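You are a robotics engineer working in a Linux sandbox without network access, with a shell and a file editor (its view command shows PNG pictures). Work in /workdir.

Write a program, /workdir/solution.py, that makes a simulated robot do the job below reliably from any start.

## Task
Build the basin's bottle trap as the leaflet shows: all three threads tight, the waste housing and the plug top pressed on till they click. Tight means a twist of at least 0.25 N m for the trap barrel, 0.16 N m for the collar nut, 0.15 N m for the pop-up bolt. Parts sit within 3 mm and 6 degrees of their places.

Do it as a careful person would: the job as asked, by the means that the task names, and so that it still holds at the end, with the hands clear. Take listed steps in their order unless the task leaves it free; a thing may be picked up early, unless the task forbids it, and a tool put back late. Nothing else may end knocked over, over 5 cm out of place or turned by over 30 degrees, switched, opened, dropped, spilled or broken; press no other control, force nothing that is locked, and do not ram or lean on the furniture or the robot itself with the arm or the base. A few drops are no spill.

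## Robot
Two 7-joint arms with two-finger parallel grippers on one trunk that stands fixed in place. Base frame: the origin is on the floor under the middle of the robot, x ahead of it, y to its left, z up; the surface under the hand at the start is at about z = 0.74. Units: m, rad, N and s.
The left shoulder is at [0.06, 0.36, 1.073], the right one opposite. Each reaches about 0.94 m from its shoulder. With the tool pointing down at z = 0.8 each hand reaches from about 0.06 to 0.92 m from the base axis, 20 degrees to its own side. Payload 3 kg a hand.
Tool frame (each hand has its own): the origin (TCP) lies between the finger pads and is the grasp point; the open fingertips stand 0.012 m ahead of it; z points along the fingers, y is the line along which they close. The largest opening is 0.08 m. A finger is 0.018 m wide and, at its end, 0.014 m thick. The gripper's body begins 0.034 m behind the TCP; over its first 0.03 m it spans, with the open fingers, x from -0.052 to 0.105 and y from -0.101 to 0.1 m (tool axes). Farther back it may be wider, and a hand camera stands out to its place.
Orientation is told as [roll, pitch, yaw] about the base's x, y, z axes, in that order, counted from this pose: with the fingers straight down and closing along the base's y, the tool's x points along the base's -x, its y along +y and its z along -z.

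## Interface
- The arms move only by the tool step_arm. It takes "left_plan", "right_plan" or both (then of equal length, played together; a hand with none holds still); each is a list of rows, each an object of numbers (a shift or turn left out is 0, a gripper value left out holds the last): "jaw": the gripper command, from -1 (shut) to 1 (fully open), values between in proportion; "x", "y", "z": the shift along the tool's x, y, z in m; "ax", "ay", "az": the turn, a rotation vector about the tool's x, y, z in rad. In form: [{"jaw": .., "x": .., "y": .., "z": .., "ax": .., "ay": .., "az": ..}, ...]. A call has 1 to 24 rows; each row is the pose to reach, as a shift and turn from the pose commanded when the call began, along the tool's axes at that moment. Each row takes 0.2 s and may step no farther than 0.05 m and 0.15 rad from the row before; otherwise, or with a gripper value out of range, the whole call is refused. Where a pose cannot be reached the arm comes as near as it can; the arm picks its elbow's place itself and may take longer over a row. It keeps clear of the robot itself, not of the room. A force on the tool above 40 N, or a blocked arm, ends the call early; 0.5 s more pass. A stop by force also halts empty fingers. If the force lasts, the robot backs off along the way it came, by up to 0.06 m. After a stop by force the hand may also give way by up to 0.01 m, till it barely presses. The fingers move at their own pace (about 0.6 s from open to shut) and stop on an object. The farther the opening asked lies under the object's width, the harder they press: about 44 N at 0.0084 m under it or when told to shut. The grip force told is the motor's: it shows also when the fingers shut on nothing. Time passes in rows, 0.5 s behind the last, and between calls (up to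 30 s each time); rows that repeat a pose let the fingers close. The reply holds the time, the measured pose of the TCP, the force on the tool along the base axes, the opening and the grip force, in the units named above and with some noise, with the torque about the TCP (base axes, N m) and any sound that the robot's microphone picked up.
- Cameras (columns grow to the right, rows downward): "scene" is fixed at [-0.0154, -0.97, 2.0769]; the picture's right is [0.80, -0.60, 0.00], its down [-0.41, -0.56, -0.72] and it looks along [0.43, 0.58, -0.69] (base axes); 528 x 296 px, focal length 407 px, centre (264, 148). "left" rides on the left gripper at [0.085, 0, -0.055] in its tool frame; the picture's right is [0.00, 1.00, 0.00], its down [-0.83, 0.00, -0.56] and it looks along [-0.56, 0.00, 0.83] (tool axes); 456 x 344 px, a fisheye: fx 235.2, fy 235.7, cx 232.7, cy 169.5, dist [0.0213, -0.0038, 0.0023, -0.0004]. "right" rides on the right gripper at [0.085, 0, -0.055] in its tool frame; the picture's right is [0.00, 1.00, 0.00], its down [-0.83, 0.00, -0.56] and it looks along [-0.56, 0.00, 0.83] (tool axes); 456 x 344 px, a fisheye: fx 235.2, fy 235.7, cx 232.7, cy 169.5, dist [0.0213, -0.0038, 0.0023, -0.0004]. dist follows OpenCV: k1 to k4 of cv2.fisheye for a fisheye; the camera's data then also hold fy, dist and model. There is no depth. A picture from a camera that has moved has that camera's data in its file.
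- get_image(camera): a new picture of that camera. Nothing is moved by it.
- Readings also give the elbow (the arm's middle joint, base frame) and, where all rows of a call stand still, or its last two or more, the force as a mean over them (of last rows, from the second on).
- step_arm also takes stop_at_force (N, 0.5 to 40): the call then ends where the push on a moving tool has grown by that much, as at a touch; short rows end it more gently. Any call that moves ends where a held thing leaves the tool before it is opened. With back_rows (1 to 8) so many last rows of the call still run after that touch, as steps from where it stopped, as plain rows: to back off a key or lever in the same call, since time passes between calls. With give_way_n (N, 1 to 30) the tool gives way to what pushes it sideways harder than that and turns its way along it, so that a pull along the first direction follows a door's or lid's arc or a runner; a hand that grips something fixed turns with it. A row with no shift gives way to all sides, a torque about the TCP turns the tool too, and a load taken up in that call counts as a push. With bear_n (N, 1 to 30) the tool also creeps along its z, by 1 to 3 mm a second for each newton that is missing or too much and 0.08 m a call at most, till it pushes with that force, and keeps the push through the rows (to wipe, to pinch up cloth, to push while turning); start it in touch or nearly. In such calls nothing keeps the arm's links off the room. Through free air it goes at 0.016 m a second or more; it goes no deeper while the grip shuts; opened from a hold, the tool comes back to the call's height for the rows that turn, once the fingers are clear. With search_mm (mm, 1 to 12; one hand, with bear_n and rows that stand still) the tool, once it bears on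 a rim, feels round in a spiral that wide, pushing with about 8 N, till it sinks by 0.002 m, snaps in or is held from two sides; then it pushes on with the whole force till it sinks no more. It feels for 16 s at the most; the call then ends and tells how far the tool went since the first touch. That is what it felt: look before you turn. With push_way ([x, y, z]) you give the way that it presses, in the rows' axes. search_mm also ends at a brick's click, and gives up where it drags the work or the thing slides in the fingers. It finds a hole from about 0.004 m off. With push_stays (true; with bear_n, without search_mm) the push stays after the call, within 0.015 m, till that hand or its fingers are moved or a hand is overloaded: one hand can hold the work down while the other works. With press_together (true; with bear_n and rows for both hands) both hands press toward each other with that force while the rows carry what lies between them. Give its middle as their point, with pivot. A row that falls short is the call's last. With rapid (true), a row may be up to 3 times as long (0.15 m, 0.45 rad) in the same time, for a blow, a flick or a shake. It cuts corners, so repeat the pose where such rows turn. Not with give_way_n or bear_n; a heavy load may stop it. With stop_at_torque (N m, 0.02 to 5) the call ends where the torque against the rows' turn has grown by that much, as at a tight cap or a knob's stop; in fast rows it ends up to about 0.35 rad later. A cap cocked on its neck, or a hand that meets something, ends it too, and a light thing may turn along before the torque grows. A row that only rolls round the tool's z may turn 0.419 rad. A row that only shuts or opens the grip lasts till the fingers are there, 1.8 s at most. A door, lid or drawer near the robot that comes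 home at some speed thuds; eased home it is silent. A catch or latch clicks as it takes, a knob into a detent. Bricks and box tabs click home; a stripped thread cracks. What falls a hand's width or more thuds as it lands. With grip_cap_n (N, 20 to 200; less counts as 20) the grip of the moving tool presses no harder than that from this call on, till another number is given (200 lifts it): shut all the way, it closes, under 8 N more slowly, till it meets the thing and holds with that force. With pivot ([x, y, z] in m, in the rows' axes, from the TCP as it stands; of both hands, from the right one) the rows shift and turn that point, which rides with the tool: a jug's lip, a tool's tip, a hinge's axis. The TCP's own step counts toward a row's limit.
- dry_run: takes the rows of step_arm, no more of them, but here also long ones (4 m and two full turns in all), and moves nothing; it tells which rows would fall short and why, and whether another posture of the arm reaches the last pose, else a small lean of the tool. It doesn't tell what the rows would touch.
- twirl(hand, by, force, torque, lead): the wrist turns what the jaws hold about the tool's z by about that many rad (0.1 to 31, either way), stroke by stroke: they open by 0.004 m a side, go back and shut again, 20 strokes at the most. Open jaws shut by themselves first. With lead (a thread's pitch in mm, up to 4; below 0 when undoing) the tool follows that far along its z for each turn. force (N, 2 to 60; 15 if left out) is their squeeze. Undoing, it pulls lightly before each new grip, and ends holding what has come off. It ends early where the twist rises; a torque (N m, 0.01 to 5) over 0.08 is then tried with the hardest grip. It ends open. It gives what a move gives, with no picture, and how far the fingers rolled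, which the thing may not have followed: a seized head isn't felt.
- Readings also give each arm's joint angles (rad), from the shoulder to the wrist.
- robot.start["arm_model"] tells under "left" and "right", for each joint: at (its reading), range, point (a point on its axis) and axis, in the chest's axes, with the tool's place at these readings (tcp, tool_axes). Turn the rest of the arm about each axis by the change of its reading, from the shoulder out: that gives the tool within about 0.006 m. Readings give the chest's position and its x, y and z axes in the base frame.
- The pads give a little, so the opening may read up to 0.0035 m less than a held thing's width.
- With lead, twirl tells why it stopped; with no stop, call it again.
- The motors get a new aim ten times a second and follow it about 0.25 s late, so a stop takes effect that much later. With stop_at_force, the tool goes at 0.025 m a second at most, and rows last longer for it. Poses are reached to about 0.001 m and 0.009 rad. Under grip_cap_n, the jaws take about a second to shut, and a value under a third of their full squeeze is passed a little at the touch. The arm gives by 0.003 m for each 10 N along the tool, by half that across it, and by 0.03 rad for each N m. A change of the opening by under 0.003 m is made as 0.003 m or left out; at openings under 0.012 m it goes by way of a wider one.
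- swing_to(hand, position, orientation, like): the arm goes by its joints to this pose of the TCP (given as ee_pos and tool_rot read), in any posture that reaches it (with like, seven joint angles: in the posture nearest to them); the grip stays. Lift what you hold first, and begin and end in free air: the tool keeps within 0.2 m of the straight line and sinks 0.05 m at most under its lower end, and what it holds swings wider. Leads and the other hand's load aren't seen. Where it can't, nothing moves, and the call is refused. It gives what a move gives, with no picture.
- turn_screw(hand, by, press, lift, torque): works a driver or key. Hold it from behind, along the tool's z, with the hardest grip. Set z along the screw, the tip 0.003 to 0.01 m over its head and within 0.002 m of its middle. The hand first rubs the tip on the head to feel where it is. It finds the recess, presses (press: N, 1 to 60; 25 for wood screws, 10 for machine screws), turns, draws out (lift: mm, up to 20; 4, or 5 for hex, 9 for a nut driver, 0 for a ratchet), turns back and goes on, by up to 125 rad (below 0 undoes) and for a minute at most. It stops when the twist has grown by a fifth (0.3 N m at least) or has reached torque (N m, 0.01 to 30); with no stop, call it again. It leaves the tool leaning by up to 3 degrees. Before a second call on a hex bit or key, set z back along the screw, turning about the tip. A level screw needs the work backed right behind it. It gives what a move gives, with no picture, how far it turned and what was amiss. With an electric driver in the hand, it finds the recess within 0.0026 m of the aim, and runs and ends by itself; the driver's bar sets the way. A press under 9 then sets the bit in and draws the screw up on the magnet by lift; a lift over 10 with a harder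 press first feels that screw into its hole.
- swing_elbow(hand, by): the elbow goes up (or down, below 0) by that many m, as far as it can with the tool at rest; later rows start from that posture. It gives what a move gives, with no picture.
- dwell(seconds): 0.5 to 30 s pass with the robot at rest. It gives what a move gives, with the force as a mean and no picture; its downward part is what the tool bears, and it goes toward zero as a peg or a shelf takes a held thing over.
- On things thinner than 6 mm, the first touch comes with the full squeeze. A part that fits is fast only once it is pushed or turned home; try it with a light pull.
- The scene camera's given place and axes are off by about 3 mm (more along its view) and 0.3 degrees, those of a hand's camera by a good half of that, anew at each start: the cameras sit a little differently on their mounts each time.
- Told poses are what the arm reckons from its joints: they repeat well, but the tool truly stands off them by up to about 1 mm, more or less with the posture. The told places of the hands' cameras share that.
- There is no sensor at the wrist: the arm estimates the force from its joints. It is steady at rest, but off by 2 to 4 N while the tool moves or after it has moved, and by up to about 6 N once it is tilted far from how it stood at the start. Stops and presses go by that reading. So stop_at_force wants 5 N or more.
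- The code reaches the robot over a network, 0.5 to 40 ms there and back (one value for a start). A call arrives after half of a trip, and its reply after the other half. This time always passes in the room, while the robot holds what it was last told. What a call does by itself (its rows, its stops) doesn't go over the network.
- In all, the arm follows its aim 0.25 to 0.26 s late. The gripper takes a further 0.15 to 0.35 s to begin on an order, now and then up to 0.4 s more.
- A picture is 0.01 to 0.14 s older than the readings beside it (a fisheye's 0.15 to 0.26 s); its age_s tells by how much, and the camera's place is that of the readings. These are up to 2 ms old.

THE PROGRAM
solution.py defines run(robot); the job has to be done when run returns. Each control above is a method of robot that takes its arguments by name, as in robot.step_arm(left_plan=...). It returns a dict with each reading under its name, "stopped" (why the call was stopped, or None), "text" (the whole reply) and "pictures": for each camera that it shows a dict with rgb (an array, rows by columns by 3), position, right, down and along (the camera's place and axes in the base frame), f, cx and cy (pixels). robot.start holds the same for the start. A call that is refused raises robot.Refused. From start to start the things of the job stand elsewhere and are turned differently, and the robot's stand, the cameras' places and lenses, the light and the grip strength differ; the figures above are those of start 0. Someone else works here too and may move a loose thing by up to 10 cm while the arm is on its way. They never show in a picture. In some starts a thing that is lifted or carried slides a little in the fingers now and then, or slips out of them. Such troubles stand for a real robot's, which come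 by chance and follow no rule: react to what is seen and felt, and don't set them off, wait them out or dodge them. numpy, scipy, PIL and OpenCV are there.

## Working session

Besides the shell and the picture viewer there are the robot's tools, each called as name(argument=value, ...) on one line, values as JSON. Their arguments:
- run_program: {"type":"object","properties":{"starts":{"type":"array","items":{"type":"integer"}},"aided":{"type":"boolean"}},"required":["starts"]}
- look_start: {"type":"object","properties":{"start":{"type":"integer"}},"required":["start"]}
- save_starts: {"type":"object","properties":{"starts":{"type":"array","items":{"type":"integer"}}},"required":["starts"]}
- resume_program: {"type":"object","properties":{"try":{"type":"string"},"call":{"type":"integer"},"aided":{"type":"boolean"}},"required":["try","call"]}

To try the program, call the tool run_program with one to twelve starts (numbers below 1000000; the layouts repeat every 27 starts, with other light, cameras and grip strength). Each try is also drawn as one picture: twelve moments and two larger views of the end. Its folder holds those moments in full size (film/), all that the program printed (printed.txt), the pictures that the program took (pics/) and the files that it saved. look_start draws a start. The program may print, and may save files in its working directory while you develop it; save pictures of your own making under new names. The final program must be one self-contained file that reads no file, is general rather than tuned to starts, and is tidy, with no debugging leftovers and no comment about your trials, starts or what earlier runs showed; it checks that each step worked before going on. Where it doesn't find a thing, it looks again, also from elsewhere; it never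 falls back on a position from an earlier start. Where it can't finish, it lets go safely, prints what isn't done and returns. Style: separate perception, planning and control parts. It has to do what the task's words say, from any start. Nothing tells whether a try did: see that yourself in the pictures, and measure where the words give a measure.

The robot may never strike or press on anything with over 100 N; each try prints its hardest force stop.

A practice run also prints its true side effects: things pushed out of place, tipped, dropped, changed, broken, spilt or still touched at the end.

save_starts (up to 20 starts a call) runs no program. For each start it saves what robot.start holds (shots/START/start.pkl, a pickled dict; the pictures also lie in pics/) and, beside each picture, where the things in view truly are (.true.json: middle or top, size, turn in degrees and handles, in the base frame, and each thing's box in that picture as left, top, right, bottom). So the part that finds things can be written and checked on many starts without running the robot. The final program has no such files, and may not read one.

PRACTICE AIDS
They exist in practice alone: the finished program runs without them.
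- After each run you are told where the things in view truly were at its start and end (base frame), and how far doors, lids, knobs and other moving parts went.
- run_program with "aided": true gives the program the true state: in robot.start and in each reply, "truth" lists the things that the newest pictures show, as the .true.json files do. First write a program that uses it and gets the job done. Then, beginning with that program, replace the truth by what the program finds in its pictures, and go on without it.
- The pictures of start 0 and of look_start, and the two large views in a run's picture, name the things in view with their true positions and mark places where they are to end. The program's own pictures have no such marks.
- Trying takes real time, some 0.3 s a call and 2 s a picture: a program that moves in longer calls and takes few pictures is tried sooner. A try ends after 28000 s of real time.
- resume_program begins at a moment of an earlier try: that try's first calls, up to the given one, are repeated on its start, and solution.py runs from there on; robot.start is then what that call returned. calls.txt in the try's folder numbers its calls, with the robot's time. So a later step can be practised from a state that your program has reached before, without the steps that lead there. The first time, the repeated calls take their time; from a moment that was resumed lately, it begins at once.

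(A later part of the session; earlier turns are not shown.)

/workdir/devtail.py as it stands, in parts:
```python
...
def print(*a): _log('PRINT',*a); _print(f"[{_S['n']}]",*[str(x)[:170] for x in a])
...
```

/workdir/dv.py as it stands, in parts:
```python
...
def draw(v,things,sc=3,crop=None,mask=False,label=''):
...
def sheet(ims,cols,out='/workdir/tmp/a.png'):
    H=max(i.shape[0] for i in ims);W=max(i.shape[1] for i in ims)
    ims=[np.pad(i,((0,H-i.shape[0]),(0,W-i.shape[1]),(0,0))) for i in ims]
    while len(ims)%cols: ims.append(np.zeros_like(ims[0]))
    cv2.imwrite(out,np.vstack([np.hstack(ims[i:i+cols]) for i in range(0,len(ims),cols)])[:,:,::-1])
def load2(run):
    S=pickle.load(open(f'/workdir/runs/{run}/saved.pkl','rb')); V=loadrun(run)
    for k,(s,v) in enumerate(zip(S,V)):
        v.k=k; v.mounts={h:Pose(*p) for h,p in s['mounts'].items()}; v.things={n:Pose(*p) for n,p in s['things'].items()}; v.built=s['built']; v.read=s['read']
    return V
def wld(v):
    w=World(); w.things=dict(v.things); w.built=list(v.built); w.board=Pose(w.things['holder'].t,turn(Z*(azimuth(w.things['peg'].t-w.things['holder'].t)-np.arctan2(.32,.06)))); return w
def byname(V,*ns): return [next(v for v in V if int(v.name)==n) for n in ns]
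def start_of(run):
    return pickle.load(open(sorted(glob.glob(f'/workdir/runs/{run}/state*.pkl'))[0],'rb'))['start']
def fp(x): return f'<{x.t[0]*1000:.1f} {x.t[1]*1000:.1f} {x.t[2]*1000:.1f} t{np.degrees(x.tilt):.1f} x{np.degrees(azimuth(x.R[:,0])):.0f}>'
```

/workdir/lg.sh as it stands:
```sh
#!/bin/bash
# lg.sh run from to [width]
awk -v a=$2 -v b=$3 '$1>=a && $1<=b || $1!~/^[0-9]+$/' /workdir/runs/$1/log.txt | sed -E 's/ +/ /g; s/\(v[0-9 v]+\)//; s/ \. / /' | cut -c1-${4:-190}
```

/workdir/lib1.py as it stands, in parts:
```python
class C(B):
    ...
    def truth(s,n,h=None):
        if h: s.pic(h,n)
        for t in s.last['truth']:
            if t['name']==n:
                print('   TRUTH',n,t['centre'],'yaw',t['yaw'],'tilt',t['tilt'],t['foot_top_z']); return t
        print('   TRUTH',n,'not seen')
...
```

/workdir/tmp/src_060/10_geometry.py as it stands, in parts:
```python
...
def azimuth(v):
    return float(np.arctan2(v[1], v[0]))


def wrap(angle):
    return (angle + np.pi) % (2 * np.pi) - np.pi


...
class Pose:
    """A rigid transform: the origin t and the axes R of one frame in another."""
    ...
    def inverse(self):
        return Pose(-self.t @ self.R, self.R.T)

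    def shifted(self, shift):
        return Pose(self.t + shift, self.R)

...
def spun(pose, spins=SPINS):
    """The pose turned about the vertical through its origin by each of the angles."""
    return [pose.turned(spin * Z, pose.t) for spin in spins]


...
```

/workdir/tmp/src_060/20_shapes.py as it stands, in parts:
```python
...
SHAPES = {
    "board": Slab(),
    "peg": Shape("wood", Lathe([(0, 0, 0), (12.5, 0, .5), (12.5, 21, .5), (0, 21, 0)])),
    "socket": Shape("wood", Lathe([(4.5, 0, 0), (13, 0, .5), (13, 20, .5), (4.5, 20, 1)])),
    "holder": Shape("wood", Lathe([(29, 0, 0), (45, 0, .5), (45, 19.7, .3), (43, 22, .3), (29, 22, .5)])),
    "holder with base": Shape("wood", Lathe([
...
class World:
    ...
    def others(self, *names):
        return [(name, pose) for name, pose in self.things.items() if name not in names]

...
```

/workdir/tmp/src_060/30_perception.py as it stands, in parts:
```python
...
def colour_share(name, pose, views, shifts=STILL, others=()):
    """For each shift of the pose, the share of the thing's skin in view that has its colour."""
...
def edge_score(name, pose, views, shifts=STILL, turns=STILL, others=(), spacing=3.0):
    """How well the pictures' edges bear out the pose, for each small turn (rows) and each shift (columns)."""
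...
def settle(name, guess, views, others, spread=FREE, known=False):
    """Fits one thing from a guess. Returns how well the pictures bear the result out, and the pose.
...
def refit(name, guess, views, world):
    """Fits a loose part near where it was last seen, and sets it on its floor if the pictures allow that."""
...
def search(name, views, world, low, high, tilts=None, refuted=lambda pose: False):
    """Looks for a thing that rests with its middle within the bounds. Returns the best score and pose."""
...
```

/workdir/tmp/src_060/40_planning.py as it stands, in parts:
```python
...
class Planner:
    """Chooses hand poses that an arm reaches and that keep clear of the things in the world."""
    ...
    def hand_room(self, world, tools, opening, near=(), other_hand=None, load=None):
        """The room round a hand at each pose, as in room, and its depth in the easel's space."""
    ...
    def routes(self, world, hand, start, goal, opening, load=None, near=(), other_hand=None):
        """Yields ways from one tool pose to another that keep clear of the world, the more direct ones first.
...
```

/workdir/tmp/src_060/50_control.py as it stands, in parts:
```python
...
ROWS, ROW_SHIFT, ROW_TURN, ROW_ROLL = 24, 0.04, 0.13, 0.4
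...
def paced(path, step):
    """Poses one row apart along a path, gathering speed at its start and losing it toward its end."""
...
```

```bash
cd /workdir && awk '/    def routes/,/^def release_opening/' src/40_planning.py; grep -n "^57[6-9]\|^ *57[6-9]" runs/060_start365/calls.txt | cut -c1-300; ls runs/060_start365/film
```

```text
    def routes(self, world, hand, start, goal, opening, load=None, near=(), other_hand=None):
        """Yields ways from one tool pose to another that keep clear of the world, the more direct ones first.

        Away from its ends, a way keeps the hand and its load higher than any loose part stands.
        """
        arm = self.arms[hand]
        ends = np.minimum(*self.hand_room(world, [start, goal], opening, near, other_hand, load)[:2])
        joints = arm.solve([start, goal])[2]
        roll = (joints[1, 6] - joints[0, 6]) * np.sign(arm.axes[6, 2])
        swing = azimuth(goal.t - arm.shoulder) - azimuth(start.t - arm.shoulder)
        short = wrap(lean_and_spin(goal.R)[1] - lean_and_spin(start.R)[1])
        laps = sorted((0, -1, 1), key=lambda n: abs(short + 2 * np.pi * n - roll - swing))[:2]
        lying = [name for name in world.loose() if not world.is_at_trap(world.things[name])]
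        tops = max([BOARD_Z + 0.025, *map(world.top, lying)]) + 0.008
        centres, radii = hand_probes(opening, load)
        for lap, corners in product(laps, detours(start, goal, arm.shoulder)):
            legs = [leg_between(a, b, lap * (k == len(corners) // 2 - 1)) for k, (a, b) in enumerate(pairwise(corners))]
            path = [pose for leg in legs for pose in leg]
            if not path:
                yield [[goal]]
                return
            away = np.array([[p.gap(end)[0] + 0.05 * p.gap(end)[1] for end in (start, goal)] for p in path])
            crossing = [p for leg in legs[2:-2] or legs for p in leg
                        if min(np.linalg.norm((p.t - end.t)[:2]) for end in (start, goal)) > 0.04]
            if any((p(centres)[:, 2] - radii).min() < tops for p in crossing):
                continue
            tight, wide, easel = self.hand_room(world, path, opening, near, other_hand, load)
            needed = np.minimum((ends - 0.002 + 0.15 * away).min(axis=1), 0.016)
            if (np.minimum(tight, wide) >= needed).all() and (easel <= max(easel[0], easel[-1]) + 0.004).all():
                places = arm.solve(path[::3])[1][:, 4:]
                if np.minimum(*self.room(world, places, np.full(3, 0.06))).min() > 0:
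                    yield [leg for leg in legs if leg]


def other(hand):
    return HANDS[1 - HANDS.index(hand)]


def release_opening(grasp):
576:576 961.9 s get_image
577:577 963.0 s dry_run
578:578 965.7 s step_arm
579:579 966.3 s dry_run
00_0s.png
01_41s.png
02_114s.png
03_162s.png
04_230s.png
05_361s.png
06_508s.png
07_792s.png
08_930s.png
09_1091s.png
10_1345s.png
11_1507s.png
```

View /workdir/runs/060_start365/film.png

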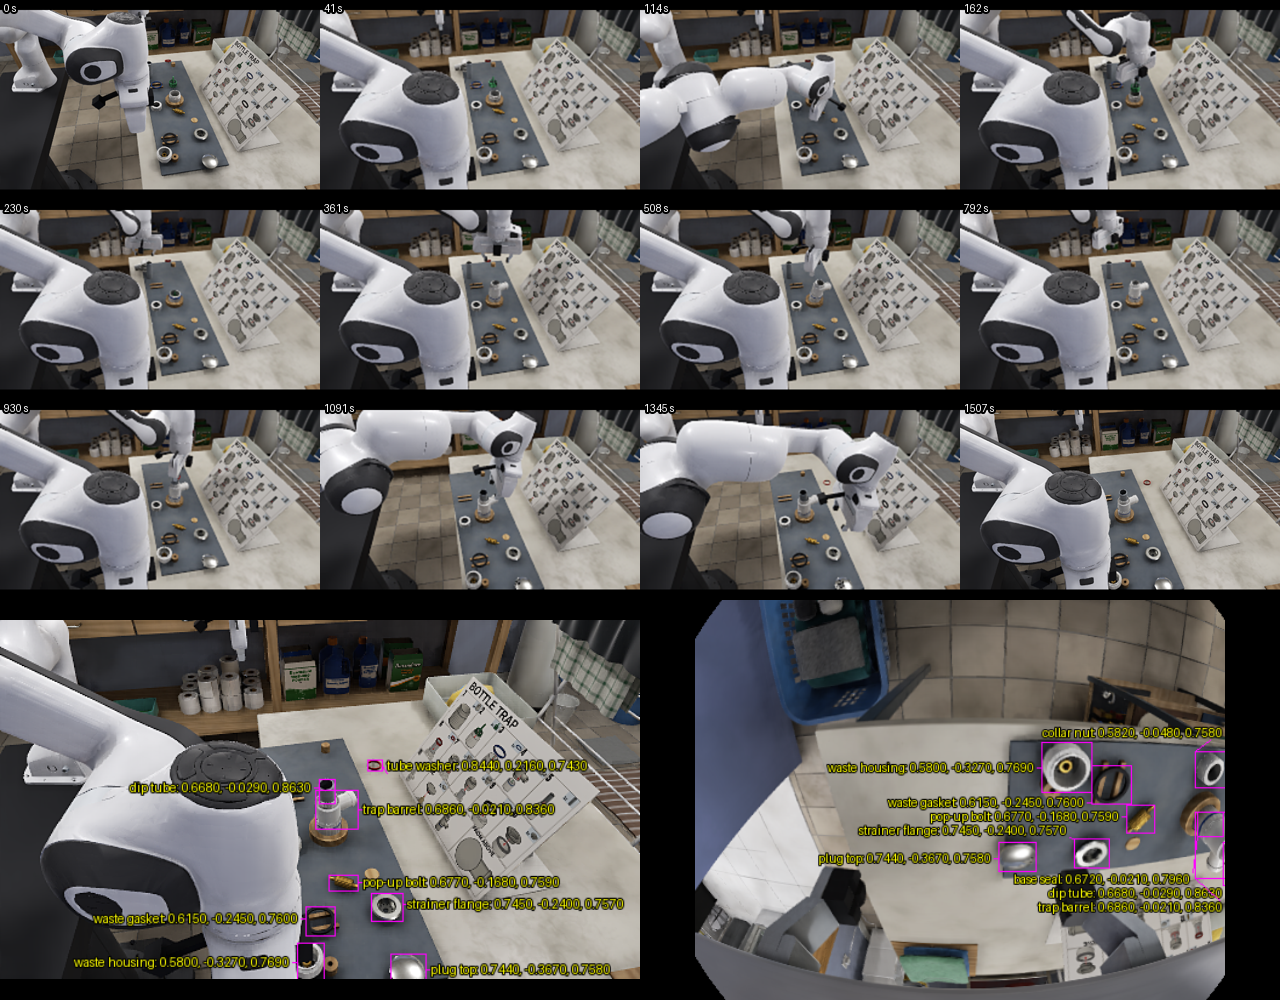

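```bash
cd /workdir && cat > tmp/t6.py <<'EOF'
exec(open('/workdir/dv.py').read())
V=load2('060_start365'); P=Planner(start_of('060_start365'))
v=byname(V,576)[0]; w=wld(v); print(w.built,{k:fp(p) for k,p in w.things.items() if k in('base','barrel','tube','washer','nut')})
start=v.tool; print(fp(start),v.read['left_joint angles'])
v0=byname(V,570)[0]
pose=v0.things['washer']
held=start.inverse()@pose.shifted(0.03*Z)
goal=Pose([0.6328,-0.0417,0.7934],start.R)
# goal attitude: washer flat, tool x63
tool=held.inverse()
T=[t@tool for t in spun(Pose([0,0,0]))]
T=min(T,key=lambda t:abs(wrap(azimuth(t.R[:,0])-np.radians(63)))); goal=Pose(goal.t,T.R); print(fp(goal))
skin=held(SHAPES['washer'].skin[::3])
print('ends',np.round(P.hand_room(w,[start,goal],0.0049,(),None,skin),4))
for k,legs in enumerate(islice(P.routes(w,'left',start,goal,0.0049,skin),2)):
    starts=[start]+[l[-1] for l in legs]
    print('route',[fp(s) for s in starts])
    poses=[p for s,l in zip(starts,legs) for p in paced([s,*l],ROW_SHIFT)]
    ti,wi,ea=P.hand_room(w,poses,0.0049,(),None,skin)
    if k==0:
        for i,p in enumerate(poses): print(i+1,fp(p),round(wi[i]*1e3,1))
EOF
python tmp/t6.py; grep -n " 57[78] " runs/060_start365/log.txt | cut -c1-250 | head
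```

```text
['base', 'sieve', 'seal', 'barrel', 'tube'] {'base': '<740.2 71.8 748.0 t0.1 x0>', 'nut': '<646.3 43.5 748.0 t0.0 x-0>', 'barrel': '<740.0 71.1 794.9 t0.4 x16>', 'tube': '<740.3 69.9 810.1 t0.2 x-0>'}
<726.7 77.4 952.0 t179.0 x63> [0.375, 0.665, 0.04, 1.407, -0.047, 1.072, -1.621]
<632.8 -41.7 793.4 t163.6 x62>
ends [[0.1777 0.0281]
 [0.0178 0.0288]
 [0.     0.    ]]
route ['<726.7 77.4 952.0 t179.0 x63>', '<632.8 -41.7 952.0 t163.6 x62>', '<632.8 -41.7 793.4 t163.6 x62>']
1 <718.5 66.9 952.0 t178.3 x63> 18.7
2 <702.0 46.0 952.0 t175.6 x62> 23.2
3 <681.4 19.9 952.0 t172.1 x62> 50.0
4 <660.8 -6.2 952.0 t168.5 x62> 50.0
5 <645.6 -25.5 952.0 t165.8 x62> 50.0
6 <636.7 -36.8 952.0 t164.2 x62> 50.0
7 <632.8 -41.7 952.0 t163.6 x62> 50.0
8 <632.8 -41.7 938.1 t163.6 x62> 50.0
9 <632.8 -41.7 910.2 t163.6 x62> 50.0
10 <632.8 -41.7 875.4 t163.6 x62> 50.0
11 <632.8 -41.7 840.6 t163.6 x62> 37.2
12 <632.8 -41.7 815.0 t163.6 x62> 34.3
13 <632.8 -41.7 799.9 t163.6 x62> 28.8
14 <632.8 -41.7 793.4 t163.6 x62> 28.8
route ['<726.7 77.4 952.0 t179.0 x63>', '<726.7 77.4 972.0 t179.0 x63>', '<632.8 -41.7 972.0 t163.6 x62>', '<632.8 -41.7 793.4 t163.6 x62>']
240: 341    578  fit_on_trap barrel (v65 v66 v67 v68) . -> (0.597 <745.8 66.2 802.5 t12.6 x14>) mid[0.7688, 0.0656, 0.8353] TRUTH [0.768, 0.067, 0.837] t12 y21.0 cpu9
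241: 341    578  straighten barrel
242: 341    578   look_at [0.7402, 0.0693, 0.873] 0.16 3 ()
243: 341    578    travel left <744.1 67.1 950.6 t180.0 x-30> 0.08
413: 578    966    STOPPED stopped in row 11 (left hand): the force on the tool passed its limit at 60 N (the readings are from after the stop); the commanded pose is now the measured one
414: 578    966 PRINT While fitting the washer: stopped in row 11 (left hand): the force on the tool passed its limit at 60 N (the readings are from after the stop); the commanded pose is now the measured one
415: 578    966 recover
416: 578    966  set_down left
417: 578    966   travel left <736.3 228.9 793.4 t163.5 x63>
```

```bash
cd /workdir && cat > tmp/t6.py <<'EOF'
exec(open('/workdir/dv.py').read())
V=load2('060_start365')
for v in byname(V,570,576,585): print(v.name,{k:(t['centre'],t['tilt']) for k,t in v.raw.items() if k in('tube','washer','barrel','base','seal','holder')},v.read[v.hand+'_contact_force'])
sheet([draw(v,{k:p for k,p in v.things.items() if k in('tube','washer')},1.5,label=v.name) for v in byname(V,570,576)],2)
EOF
python tmp/t6.py; cat > tmp/t7.py <<'EOF'
import glob,re,collections
for f in sorted(glob.glob('/workdir/runs/0[56]*_start*/log.txt')):
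    L=open(f).read().split('\n'); out=[]
    for i,l in enumerate(L):
        if 'hook_over' in l:
            r=next((x for x in L[i:] if 'fit_on_trap washer' in x),'')
            m=re.search(r'TRUTH \[([^\]]*)\] t(\d+)',r)
            t=re.search(r'hook_over (\w+) <([\d.-]+) ([\d.-]+) [\d.]+ t([\d.]+) x([\d-]+)> <([\d.-]+) ([\d.-]+)',l)
            a=next((x for x in L[:i][::-1] if 'aim_at tube' in x),''); am=re.search(r'<([\d.-]+) ([\d.-]+) [^>]*>TRUTH \[([\d.-]+), ([\d.-]+)',a)
            if m and am: out.append(f"{t.group(1)[0]} t{t.group(4)} x{t.group(5)} -> z{m.group(1).split(',')[2]} t{m.group(2)}")
    if out: print(f.split('/')[-2],' | '.join(out))
EOF
python tmp/t7.py
```

```text
570 {'seal': ([0.74, 0.07, 0.792], 0), 'tube': ([0.74, 0.069, 0.859], 0), 'washer': ([0.741, 0.069, 0.904], 17), 'barrel': ([0.757, 0.074, 0.831], 0), 'base': ([0.74, 0.07, 0.776], 0), 'holder': ([0.74, 0.07, 0.755], 0)} [2.0, -2.5, 0.4]
576 {'seal': ([0.741, 0.07, 0.792], 0), 'tube': ([0.741, 0.069, 0.89], 1), 'washer': ([0.741, 0.069, 0.935], 15), 'barrel': ([0.757, 0.074, 0.831], 0), 'base': ([0.741, 0.069, 0.776], 0), 'holder': ([0.74, 0.07, 0.755], 0)} [0.2, -3.1, -0.4]
585 {'seal': ([0.672, -0.021, 0.796], 7), 'tube': ([0.668, -0.03, 0.863], 12), 'washer': ([0.756, 0.22, 0.751], 0), 'barrel': ([0.686, -0.021, 0.836], 7), 'base': ([0.673, -0.02, 0.78], 7), 'holder': ([0.673, -0.018, 0.755], 0)} [2.9, -1.7, 1.7]
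051_start270 l t179.4 x-0 -> z 0.87 t0
051_start271 l t165.8 x15 -> z 0.905 t33
051_start273 l t179.6 x105 -> z 0.87 t0
051_start274 l t174.7 x135 -> z 0.87 t0
051_start275 l t179.3 x-135 -> z 0.87 t0
051_start276 r t179.6 x-60 -> z 0.87 t0
051_start280 l t179.5 x60 -> z 0.87 t0
051_start281 l t178.7 x15 -> z 0.87 t0
051_start283 r t179.6 x-30 -> z 0.87 t0
051_start289 l t179.0 x-120 -> z 0.87 t0
051_start292 l t179.9 x180 -> z 0.87 t0
051_start294 l t173.6 x180 -> z 0.906 t33
052_start271 r t179.1 x-165 -> z 0.87 t0
053_start271 l t162.4 x15 -> z 0.87 t0
054_start294 l t179.1 x105 -> z 0.87 t0
055_start271 l t179.5 x15 -> z 0.87 t0
056_start299 r t180.0 x-135 -> z 0.87 t0
056_start304 l t176.5 x-120 -> z 0.905 t14 | r t170.5 x-135 -> z 0.751 t0 | l t173.4 x180 -> z 0.87 t0
056_start305 l t179.7 x15 -> z 0.87 t0
056_start306 l t179.4 x15 -> z 0.87 t0
056_start309 l t178.8 x-0 -> z 0.87 t0
056_start311 l t178.4 x45 -> z 0.87 t0
056_start312 l t165.8 x135 -> z 0.87 t0
056_start313 r t179.1 x-165 -> z 0.87 t0
056_start314 r t179.3 x-45 -> z 0.87 t0
056_start315 l t179.4 x15 -> z 0.87 t0
056_start317 r t177.6 x-165 -> z 0.87 t0
056_start322 l t179.6 x105 -> z 0.902 t12
058_start325 l t175.3 x120 -> z 0.87 t0
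058_start327 l t179.7 x105 -> z 0.87 t0
058_start328 l t179.1 x60 -> z 0.87 t0 | l t179.4 x15 -> z 0.87 t0
058_start329 l t179.3 x75 -> z 0.87 t0
058_start330 r t179.3 x-45 -> z 0.87 t0
058_start334 l t179.7 x60 -> z 0.87 t0
058_start335 l t179.4 x15 -> z 0.87 t0
058_start343 l t179.2 x60 -> z 0.87 t0
058_start347 l t179.1 x165 -> z 0.87 t0
058_start349 l t180.0 x105 -> z 0.87 t0
060_start353 r t179.5 x-135 -> z 0.87 t0
060_start359 l t179.8 x30 -> z 0.87 t0
060_start360 l t179.6 x15 -> z 0.87 t0
060_start364 r t179.1 x180 -> z 0.87 t0
060_start365 l t179.9 x-120 -> z 0.904 t17
060_start367 r t177.7 x-75 -> z 0.87 t0
060_start369 l t179.5 x15 -> z 0.905 t14 | r t179.5 x15 -> z 0.87 t0
060_start372 r t179.9 x0 -> z 0.87 t0
060_start373 l t179.1 x-135 -> z 0.906 t23 | l t179.6 x30 -> z 0.905 t21 | l t178.4 x30 -> z 0.905 t18 | l t174.2 x-0 -> z 0.87 t0
060_start375 l t179.7 x180 -> z 0.886 t11
060_start377 l t179.7 x90 -> z 0.87 t0
```

View /workdir/tmp/a.png

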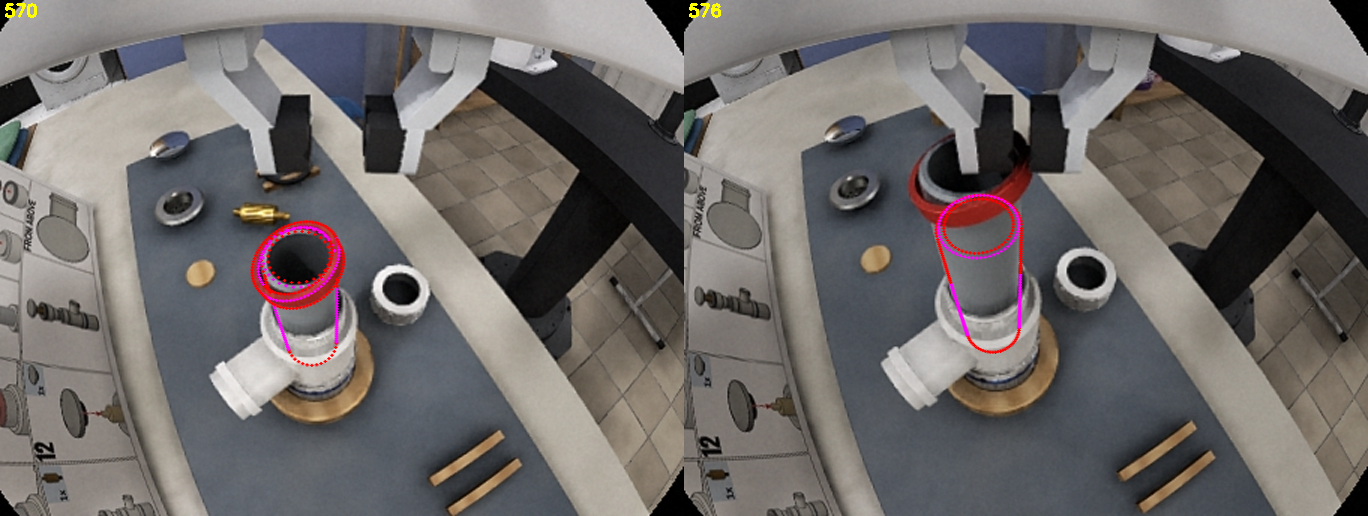

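```bash
cd /workdir && cat > tmp/t6.py <<'EOF'
exec(open('/workdir/dv.py').read())
V=load2('060_start362')
vs=byname(V,145,150,153,160,165,168)
sheet([draw(v,{'barrel':v.truth['barrel']},1.15,label=v.name) for v in vs],3)
w=wld(vs[1]); T=vs[1].truth['barrel']; print(fp(T),fp(w.things['barrel']))
for sel in ([0],[1],[2],[1,2],[0,1],[0,1,2]):
    vv=[vs[i] for i in sel]
    s,p=refit('barrel',w.things['barrel'],vv,w); s2,p2=settle('barrel',T,vv,w.others('barrel'),known=True)
    print(sel,round(s,3),fp(p),'from truth',round(s2,3),fp(p2), edge_score('barrel',T,vv)[0], colour_share('barrel',T,vv))
EOF
python tmp/t6.py; awk '/^def settle/,/^def refit/' src/30_perception.py; awk '/    def press_poses/,/    def viewpoints/' src/40_planning.py; sed -n 12,56p src/20_shapes.py | grep -A3 '"washer"\|"tube"'; grep -n "PRESS_OPENINGS" src/20*.py
```

```text
<676.7 285.8 773.9 t93.0 x36> <677.9 285.4 777.9 t92.8 x36>
[0] 0.666 <677.9 285.4 775.9 t92.8 x36> from truth 0.618 <677.9 285.4 775.9 t92.8 x36> [0.1993387] [0.72727273]
[1] 0.406 <680.5 282.7 777.8 t93.0 x35> from truth 0.55 <677.0 286.6 775.2 t93.1 x36> [0.45700292] [0.58823529]
[2] 0.46 <677.6 284.9 776.8 t93.0 x36> from truth 0.474 <676.6 287.2 775.3 t93.0 x35> [0.38342204] [0.28571429]
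[1, 2] 0.381 <680.5 282.6 777.9 t93.0 x35> from truth 0.478 <676.7 287.1 775.3 t93.0 x35> [0.42346644] [0.46666667]
[0, 1] 0.64 <677.9 285.4 775.9 t92.8 x36> from truth 0.601 <677.9 285.4 775.9 t92.8 x36> [0.30730437] [0.66666667]
[0, 1, 2] 0.421 <677.7 284.6 777.6 t93.1 x36> from truth 0.569 <677.7 285.4 775.9 t92.8 x36> [0.35913584] [0.55]
def settle(name, guess, views, others, spread=FREE, known=False):
    """Fits one thing from a guess. Returns how well the pictures bear the result out, and the pose.

    The colour counts less for a thing that is known to be there, since the hand may shade it.
    """
    poses, met = fit({name: guess}, views, {name: spread}, others, (3, 2.5, 2, 1.5, 1.5))
    pose = poses[name]
    edges = max(edge_score(name, pose, views, others=others)[0, 0], 0)
    colour = max(colour_factor(colour_share(name, pose, views)[0]), 0.7 * known)
    if SHAPES[name].round:
        pose = Pose(pose.t, axes_from(pose.axis, guess.R[:, 0]))
    return float(np.sqrt(met[name] * edges * colour)), pose


def refit(name, guess, views, world):
    def press_poses(self, world, name, tried=()):
        """Poses for pressing on a part's top with the fingertips: (cost, hand, tool) for each."""
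        top, options = world.things[name](SHAPES[name].height * Z), []
        for hand, pitch in product(HANDS, np.radians([0, -7, 7, -14, 14])):
            tip = np.array([-PAD_HALF * np.sign(pitch), 0, 0.012])
            tools = [Pose(top - pointing(spin, pitch) @ tip, pointing(spin, pitch)) for spin in SPINS]
            ways = [[tool.shifted(0.003 * Z), tool.shifted(HOVER * Z)] for tool in tools]
            costs = self.costs(world.changed(**{name: None}), hand, ways, PRESS_OPENINGS[name], world.built)
            options += [(cost + 8 * abs(pitch) + 2 * sum(abs(tool.R[:, 1] @ t.R[:, 1]) for t in tried), hand, tool)
                        for cost, tool in zip(costs, tools) if np.isfinite(cost)]
        return options

    def viewpoints(self, world, point, distance, other_hand=None, pitches=(0, -18, 18, 34), bearings=(0.0,)):
    "tube": Shape("neutral", Lathe([(13, 0, 1), (15, 0, .3), (16, 1, 0), (16, 97, 0), (15, 98, .3), (13, 98, 1)])),
    "washer": Shape("red", Lathe([(16.6, .1, 0), (19.6, .1, 0), (19.6, 6.8, .3), (16.6, 6.8, .3)])),
    "nut": Shape("white", Lathe([
        (21, 0, 1), (25, 0, .5), (24.9, 20.1, 0), (24.1, 21, .5), (16.3, 21, 1), (16.3, 20.5, 0), (21, 18, 0)])),
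    "housing": Shape("white", Lathe([
105:PRESS_OPENINGS = {"seal": 0.0525, "washer": 0.0345, "gasket": 0.048, "housing": 0.032, "plug": 0.0}
```

View /workdir/tmp/a.png

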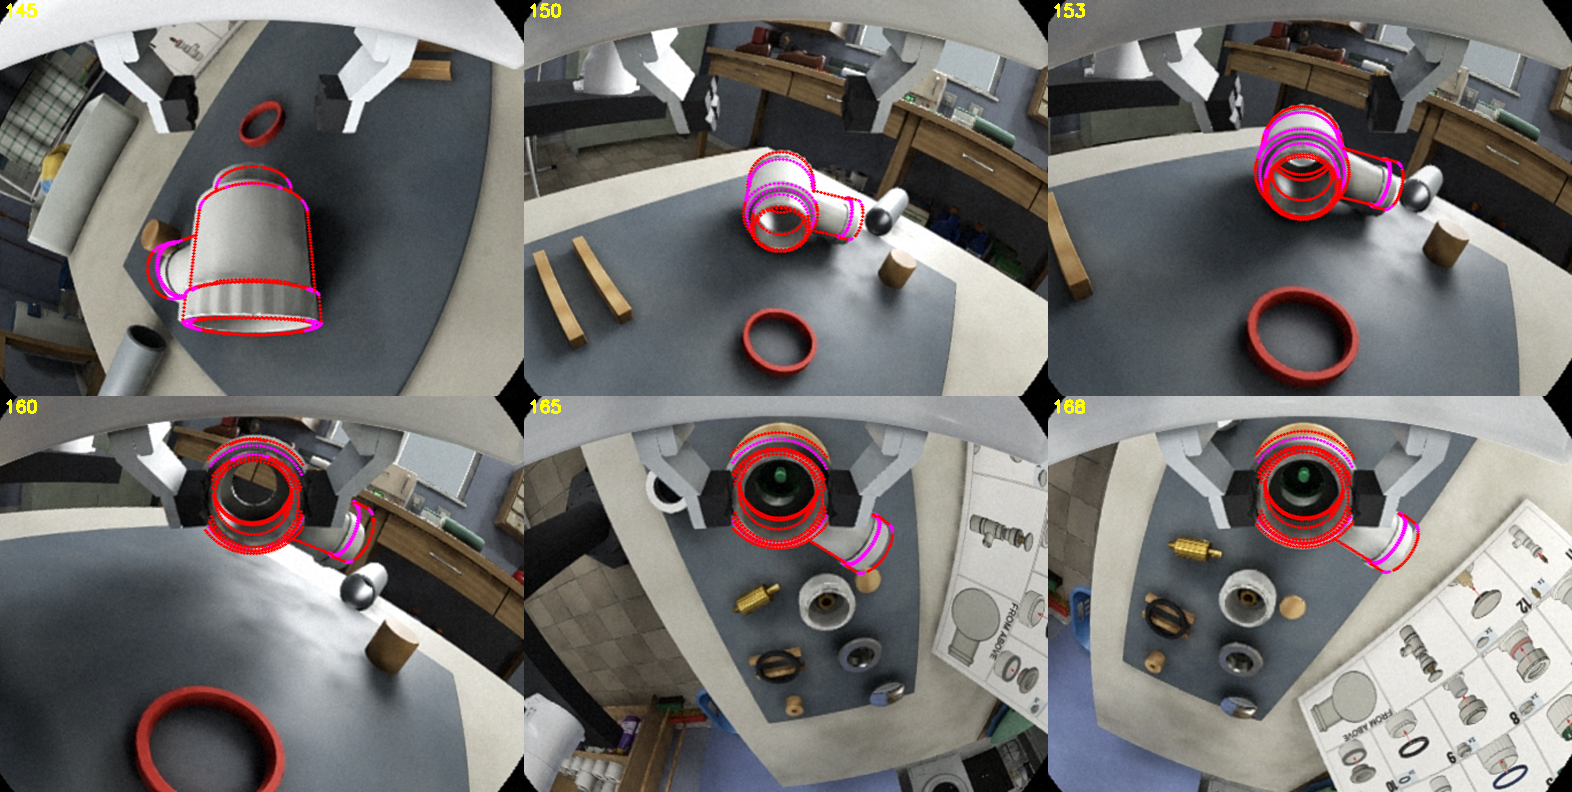

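```bash
cd /workdir && cat > tmp/t7.py <<'EOF'
import glob,re,collections,numpy as np
for f in sorted(glob.glob('/workdir/runs/0[56]*_start*/log.txt')):
    if f.split('/')[-2]<'056': continue
    L=open(f).read().split('\n')
    for i,l in enumerate(L):
        if 'hook_over' in l:
            r=next((x for x in L[i:] if 'fit_on_trap washer' in x),'')
            m=re.search(r'TRUTH \[([^\]]*)\] t(\d+)',r)
            t=re.search(r'hook_over (\w+) <([\d.-]+) ([\d.-]+) ([\d.]+) t([\d.]+) x([\d-]+)> <([\d.-]+) ([\d.-]+)',l)
            j=next((k for k in range(i,i+14) if 'let_go' in L[k]),None)
            if not(j and m): continue
            fe=[re.search(r'feel \w+ <([\d.-]+) ([\d.-]+) ([\d.]+) .*at<([\d.-]+) ([\d.-]+) ([\d.]+) .*F(\[.*\])',x) for x in L[j-3:j]]
            if not all(fe): continue
            tc=np.array([float(t.group(2)),float(t.group(3))]); c=np.array([float(t.group(7)),float(t.group(8))]); inw=(c-tc)/np.linalg.norm(c-tc)
            e=np.array([float(fe[2].group(4))-float(fe[2].group(1)),float(fe[2].group(5))-float(fe[2].group(2))])
            F=np.array(eval(fe[2].group(7)))-np.array(eval(fe[0].group(7)))
            hh=next(x for x in L[:i][::-1] if 'hold_as' in x)
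            g=next(x for x in L[:i][::-1] if ' grip ' in x)
            print(f.split('/')[-2][:3],f.split('/')[-2][-3:],'BAD' if m.group(2)!='0' else '   ','t'+m.group(2),'stop %.1f'%(float(fe[2].group(6))-float(t.group(4))),'mid %.1f'%(float(fe[1].group(6))-float(fe[1].group(3))),'inw %.1f'%(e@inw),'Fin %.1f Fz %.1f'%(F[:2]@inw,F[2]),'held',hh.split('<')[1][:24],g.split()[-2])
EOF
python tmp/t7.py
```

```text
056 299     t0 stop 0.8 mid -1.0 inw -0.4 Fin 1.0 Fz 5.6 held -0.7 16.4 15.3 t180.0 x- w0.0046
056 304 BAD t14 stop 1.1 mid 0.4 inw 0.2 Fin -0.7 Fz -0.5 held -2.3 -17.1 18.4 t176.5 x w0.0042
056 304     t0 stop 1.6 mid 0.7 inw -0.5 Fin -1.6 Fz 2.2 held -1.5 17.6 17.6 t173.4 x- w0.0046
056 305     t0 stop 0.7 mid 0.1 inw 0.0 Fin -0.7 Fz 1.0 held -0.0 16.9 16.1 t179.7 x1 w0.0042
056 306     t0 stop 0.8 mid 0.0 inw 0.0 Fin 1.5 Fz 1.3 held -0.3 16.8 15.7 t179.4 x1 w0.0046
056 309     t0 stop 0.4 mid 0.2 inw -0.3 Fin -0.3 Fz -0.6 held -0.7 -16.6 15.3 t178.8 x w0.0043
056 311     t0 stop 1.0 mid -0.5 inw -0.2 Fin 0.4 Fz -0.1 held -0.0 -17.0 15.8 t178.4 x w0.0045
056 312     t0 stop 0.4 mid -0.9 inw 0.2 Fin -2.0 Fz 5.1 held 0.8 16.6 16.1 t165.8 x14 w0.0046
056 313     t0 stop 0.4 mid -0.2 inw -0.1 Fin -0.4 Fz 5.2 held -0.1 16.2 15.9 t179.1 x- w0.0044
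056 315     t0 stop 0.6 mid -0.3 inw 0.1 Fin 0.7 Fz 6.1 held -0.0 17.2 16.0 t179.4 x- w0.0043
056 317     t0 stop 0.6 mid 0.0 inw -0.2 Fin -0.6 Fz 5.7 held -3.0 17.9 18.7 t177.6 x- w0.004
056 322 BAD t12 stop 0.4 mid -0.6 inw 0.3 Fin -0.4 Fz 6.2 held -0.6 17.2 15.4 t179.6 x- w0.0046
058 325     t0 stop -0.1 mid -0.1 inw -0.4 Fin -0.7 Fz 5.4 held 0.6 17.0 15.1 t175.3 x12 w0.0046
058 327     t0 stop 0.1 mid 0.4 inw -0.3 Fin -0.7 Fz 4.7 held -0.2 -16.7 15.9 t179.7 x w0.0042
058 328     t0 stop 0.0 mid 0.5 inw 0.5 Fin 0.8 Fz 5.7 held -0.3 16.8 15.6 t179.4 x- w0.0046
058 330     t0 stop 0.3 mid 0.2 inw 0.6 Fin -1.1 Fz 6.4 held 0.2 -16.8 16.1 t179.3 x- w0.0043
058 335     t0 stop 0.3 mid -0.1 inw -0.2 Fin -1.6 Fz 1.2 held -0.1 16.5 16.1 t179.4 x- w0.0043
058 347     t0 stop 1.0 mid 0.3 inw 0.3 Fin -0.5 Fz 1.6 held 0.1 -17.1 16.1 t179.1 x1 w0.0043
058 349     t0 stop 0.3 mid 0.3 inw 0.2 Fin 0.3 Fz 1.0 held -0.4 17.0 15.6 t180.0 x1 w0.0041
060 353     t0 stop 0.2 mid 0.8 inw -0.4 Fin 0.1 Fz 6.4 held -0.4 17.6 15.5 t179.5 x- w0.0043
060 359     t0 stop 1.5 mid 0.2 inw 0.5 Fin 1.1 Fz -0.1 held -0.1 16.6 16.0 t179.8 x- w0.0041
060 360     t0 stop 0.6 mid 0.3 inw 0.2 Fin 0.2 Fz -0.4 held -0.5 16.8 15.5 t179.6 x- w0.0044
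060 364     t0 stop 1.1 mid 0.5 inw -0.4 Fin -1.0 Fz 0.8 held 0.1 16.7 16.1 t179.1 x-1 w0.0041
060 365 BAD t17 stop 0.7 mid -0.3 inw 0.0 Fin -1.4 Fz 1.7 held -0.5 -16.8 15.6 t179.9 x w0.0046
060 367     t0 stop 0.5 mid 1.1 inw -0.1 Fin 0.5 Fz 0.2 held 0.2 16.3 16.2 t177.7 x-7 w0.0044
060 369 BAD t14 stop 0.6 mid 0.7 inw 0.1 Fin -1.8 Fz 1.1 held -0.1 17.1 16.1 t179.5 x- w0.0041
060 369     t0 stop 0.7 mid 0.4 inw -0.3 Fin -1.3 Fz 1.1 held 0.1 15.9 16.3 t179.5 x15 w0.0043
060 372     t0 stop 0.6 mid -0.2 inw 0.1 Fin -1.0 Fz -2.8 held -0.5 -16.0 15.8 t179.9 x w0.004
060 373 BAD t23 stop 1.7 mid 1.2 inw 0.1 Fin -1.1 Fz 0.7 held -0.3 17.2 15.7 t179.1 x- w0.0047
060 373 BAD t21 stop 1.8 mid 1.0 inw -0.2 Fin -0.9 Fz 0.2 held -0.4 -17.0 15.5 t179.6 x w0.0042
060 373 BAD t18 stop 1.6 mid 0.1 inw -0.2 Fin -0.4 Fz 1.3 held -0.4 -16.9 15.6 t178.4 x w0.0044
060 373     t0 stop 1.4 mid 0.3 inw 0.4 Fin -0.3 Fz 1.5 held 0.2 -15.1 16.3 t174.2 x- w0.006
060 375 BAD t11 stop 0.5 mid 0.2 inw 0.1 Fin -0.6 Fz 8.2 held 0.2 -16.8 16.2 t179.7 x- w0.0046
060 377     t0 stop 0.7 mid 0.7 inw 0.4 Fin 0.1 Fz -0.4 held -0.3 17.3 15.7 t179.7 x- w0.0046
```

```bash
cd /workdir && ./lg.sh 060_start365 200 372 200 | grep -v '_leave\|swing\|travel\|look_at\|refit barrel' | cut -c1-190 | awk 'NR<=75'
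```

```text
 201 315 push left -0.006 -> None z0.8709 F[1.5, -2.2, 0.5] 
 206 322 grip left 0.04 30 -> None w0.0394 f28.0 
 207 323 push left 0.006 -> None z0.8706 F[-1.5, -2.6, 10.1] 
 209 328 push left -0.006 -> None z0.8694 F[1.1, -2.7, 2.3] 
 214 334 grip left 0.04 30 -> None w0.0389 f28.8 
 215 336 push left 0.006 -> None z0.8695 F[0.4, -2.2, 10.5] 
 217 340 push left -0.006 -> None z0.8684 F[3.1, -3.4, 1.8] 
 222 347 grip left 0.04 30 -> None w0.0394 f27.6 
 223 348 push left 0.006 -> None z0.8676 F[-1.5, -2.3, 10.1] 
 225 353 push left -0.006 -> None z0.8671 F[3.0, -3.2, 0.9] 
 235 365 fit_on_trap barrel  -> (0.6235 <740.7 70.2 794.3 t0.8 x16>) mid[0.757, 0.0749, 0.8305] TRUTH [0.756, 0.074, 0.831] t0 y17.0 cpu5
 235 365 tighten barrel
 235 365 outlet_turn barrel -> 0 cpu8
 246 398 aim_at barrel  -> True <740.5 70.0 794.9 t0.5 x20>TRUTH [0.756, 0.074, 0.831] t0 y17.0 
 249 402 feel left <740.5 70.0 867.4 t180.0 x128> -> 0.0003909 at<740.9 69.9 867.5 t179.7 x128> F[2.0, -0.9, 1.3] 
 250 404 grip left 0.04 -> None w0.0393 f35.1 
 251 406 STOPPED stopped in row 7 (left hand): the held thing left the tool; the commanded pose is now the measured one
 251 406 release_trap barrel left (2.828 right G<-1.5 -5.8 22.7 t97.0 x75>w0.056 0.065 (1.097 left <0.0 0.0 72.5 t180.0 x128> 1.833))
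 251 406 let_go right 0.074 0.075
 255 412 PRINT While fitting the barrel: stopped in row 7 (left hand): the held thing left the tool; the commanded pose is now the measured one
 255 412 recover
 265 425 fit_on_trap barrel  -> (0.7008 <744.5 66.5 802.1 t13.7 x20>) mid[0.7682, 0.0685, 0.8343] TRUTH [0.769, 0.068, 0.836] t12 y20.0 cpu5
 272 443 fit_on_trap barrel  -> (0.6432 <744.5 66.6 802.4 t13.7 x20>) mid[0.7682, 0.0684, 0.8346] TRUTH [0.769, 0.068, 0.836] t12 y20.0 cpu10
 272 443 straighten barrel
 281 463 fit_lean  -> [0.09, 0.15, 0.0] cpu9
 285 474 aim_at barrel  -> True <747.8 66.5 800.7 t11.2 x20>TRUTH [0.769, 0.068, 0.836] t12 y20.0 
 290 481 feel left <747.8 66.5 873.2 t180.0 x-127> -> 0.009234 at<748.3 66.0 882.4 t179.9 x-127> F[-1.8, -2.9, 2.0] 
 290 481 PRINT While fitting the barrel: something is in the fingers' way
 290 481 recover
 290 481 let_go left 0.0518 0.04
 300 495 fit_on_trap barrel  -> (0.6335 <744.7 65.5 802.8 t13.2 x20>) mid[0.7682, 0.0679, 0.8351] TRUTH [0.769, 0.067, 0.836] t12 y20.0 cpu5
 306 508 fit_on_trap barrel  -> (0.6493 <744.5 66.1 802.6 t13.6 x21>) mid[0.7682, 0.0682, 0.8348] TRUTH [0.769, 0.067, 0.836] t12 y20.0 cpu9
 306 508 straighten barrel
 316 532 fit_lean  -> [0.09, 0.15, 0.0] cpu8
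 321 550 aim_at barrel  -> True <747.4 66.3 801.9 t11.5 x19>TRUTH [0.769, 0.067, 0.836] t12 y20.0 
 326 557 feel left <747.4 66.3 874.4 t180.0 x-150> -> 0.009882 at<747.6 65.9 884.3 t179.8 x-150> F[1.8, -0.3, 2.6] 
 326 557 PRINT While fitting the barrel: something is in the fingers' way
 326 557 recover
 326 557 let_go left 0.0518 0.04
 335 566 fit_on_trap barrel  -> (0.6986 <743.9 66.5 802.7 t14.1 x21>) mid[0.7673, 0.0679, 0.835] TRUTH [0.768, 0.067, 0.837] t12 y21.0 cpu5
 341 578 fit_on_trap barrel  -> (0.597 <745.8 66.2 802.5 t12.6 x14>) mid[0.7688, 0.0656, 0.8353] TRUTH [0.768, 0.067, 0.837] t12 y21.0 cpu9
 341 578 straighten barrel
 350 596 fit_lean  -> [0.09, 0.135, 0.0] cpu7
 354 607 aim_at barrel  -> True <747.0 65.5 802.0 t11.3 x14>TRUTH [0.768, 0.067, 0.837] t12 y21.0 
 359 614 feel left <747.0 65.5 874.5 t180.0 x-172> -> 0.01035 at<746.7 64.3 884.8 t179.7 x-172> F[2.1, -2.5, 2.7] 
 359 614 PRINT While fitting the barrel: something is in the fingers' way
 359 614 recover
 359 614 let_go left 0.0519 0.04
 368 623 fit_on_trap barrel  -> (0.6979 <743.4 66.6 802.7 t14.1 x21>) mid[0.7666, 0.0675, 0.8353] TRUTH [0.767, 0.066, 0.837] t12 y21.0 cpu5
```

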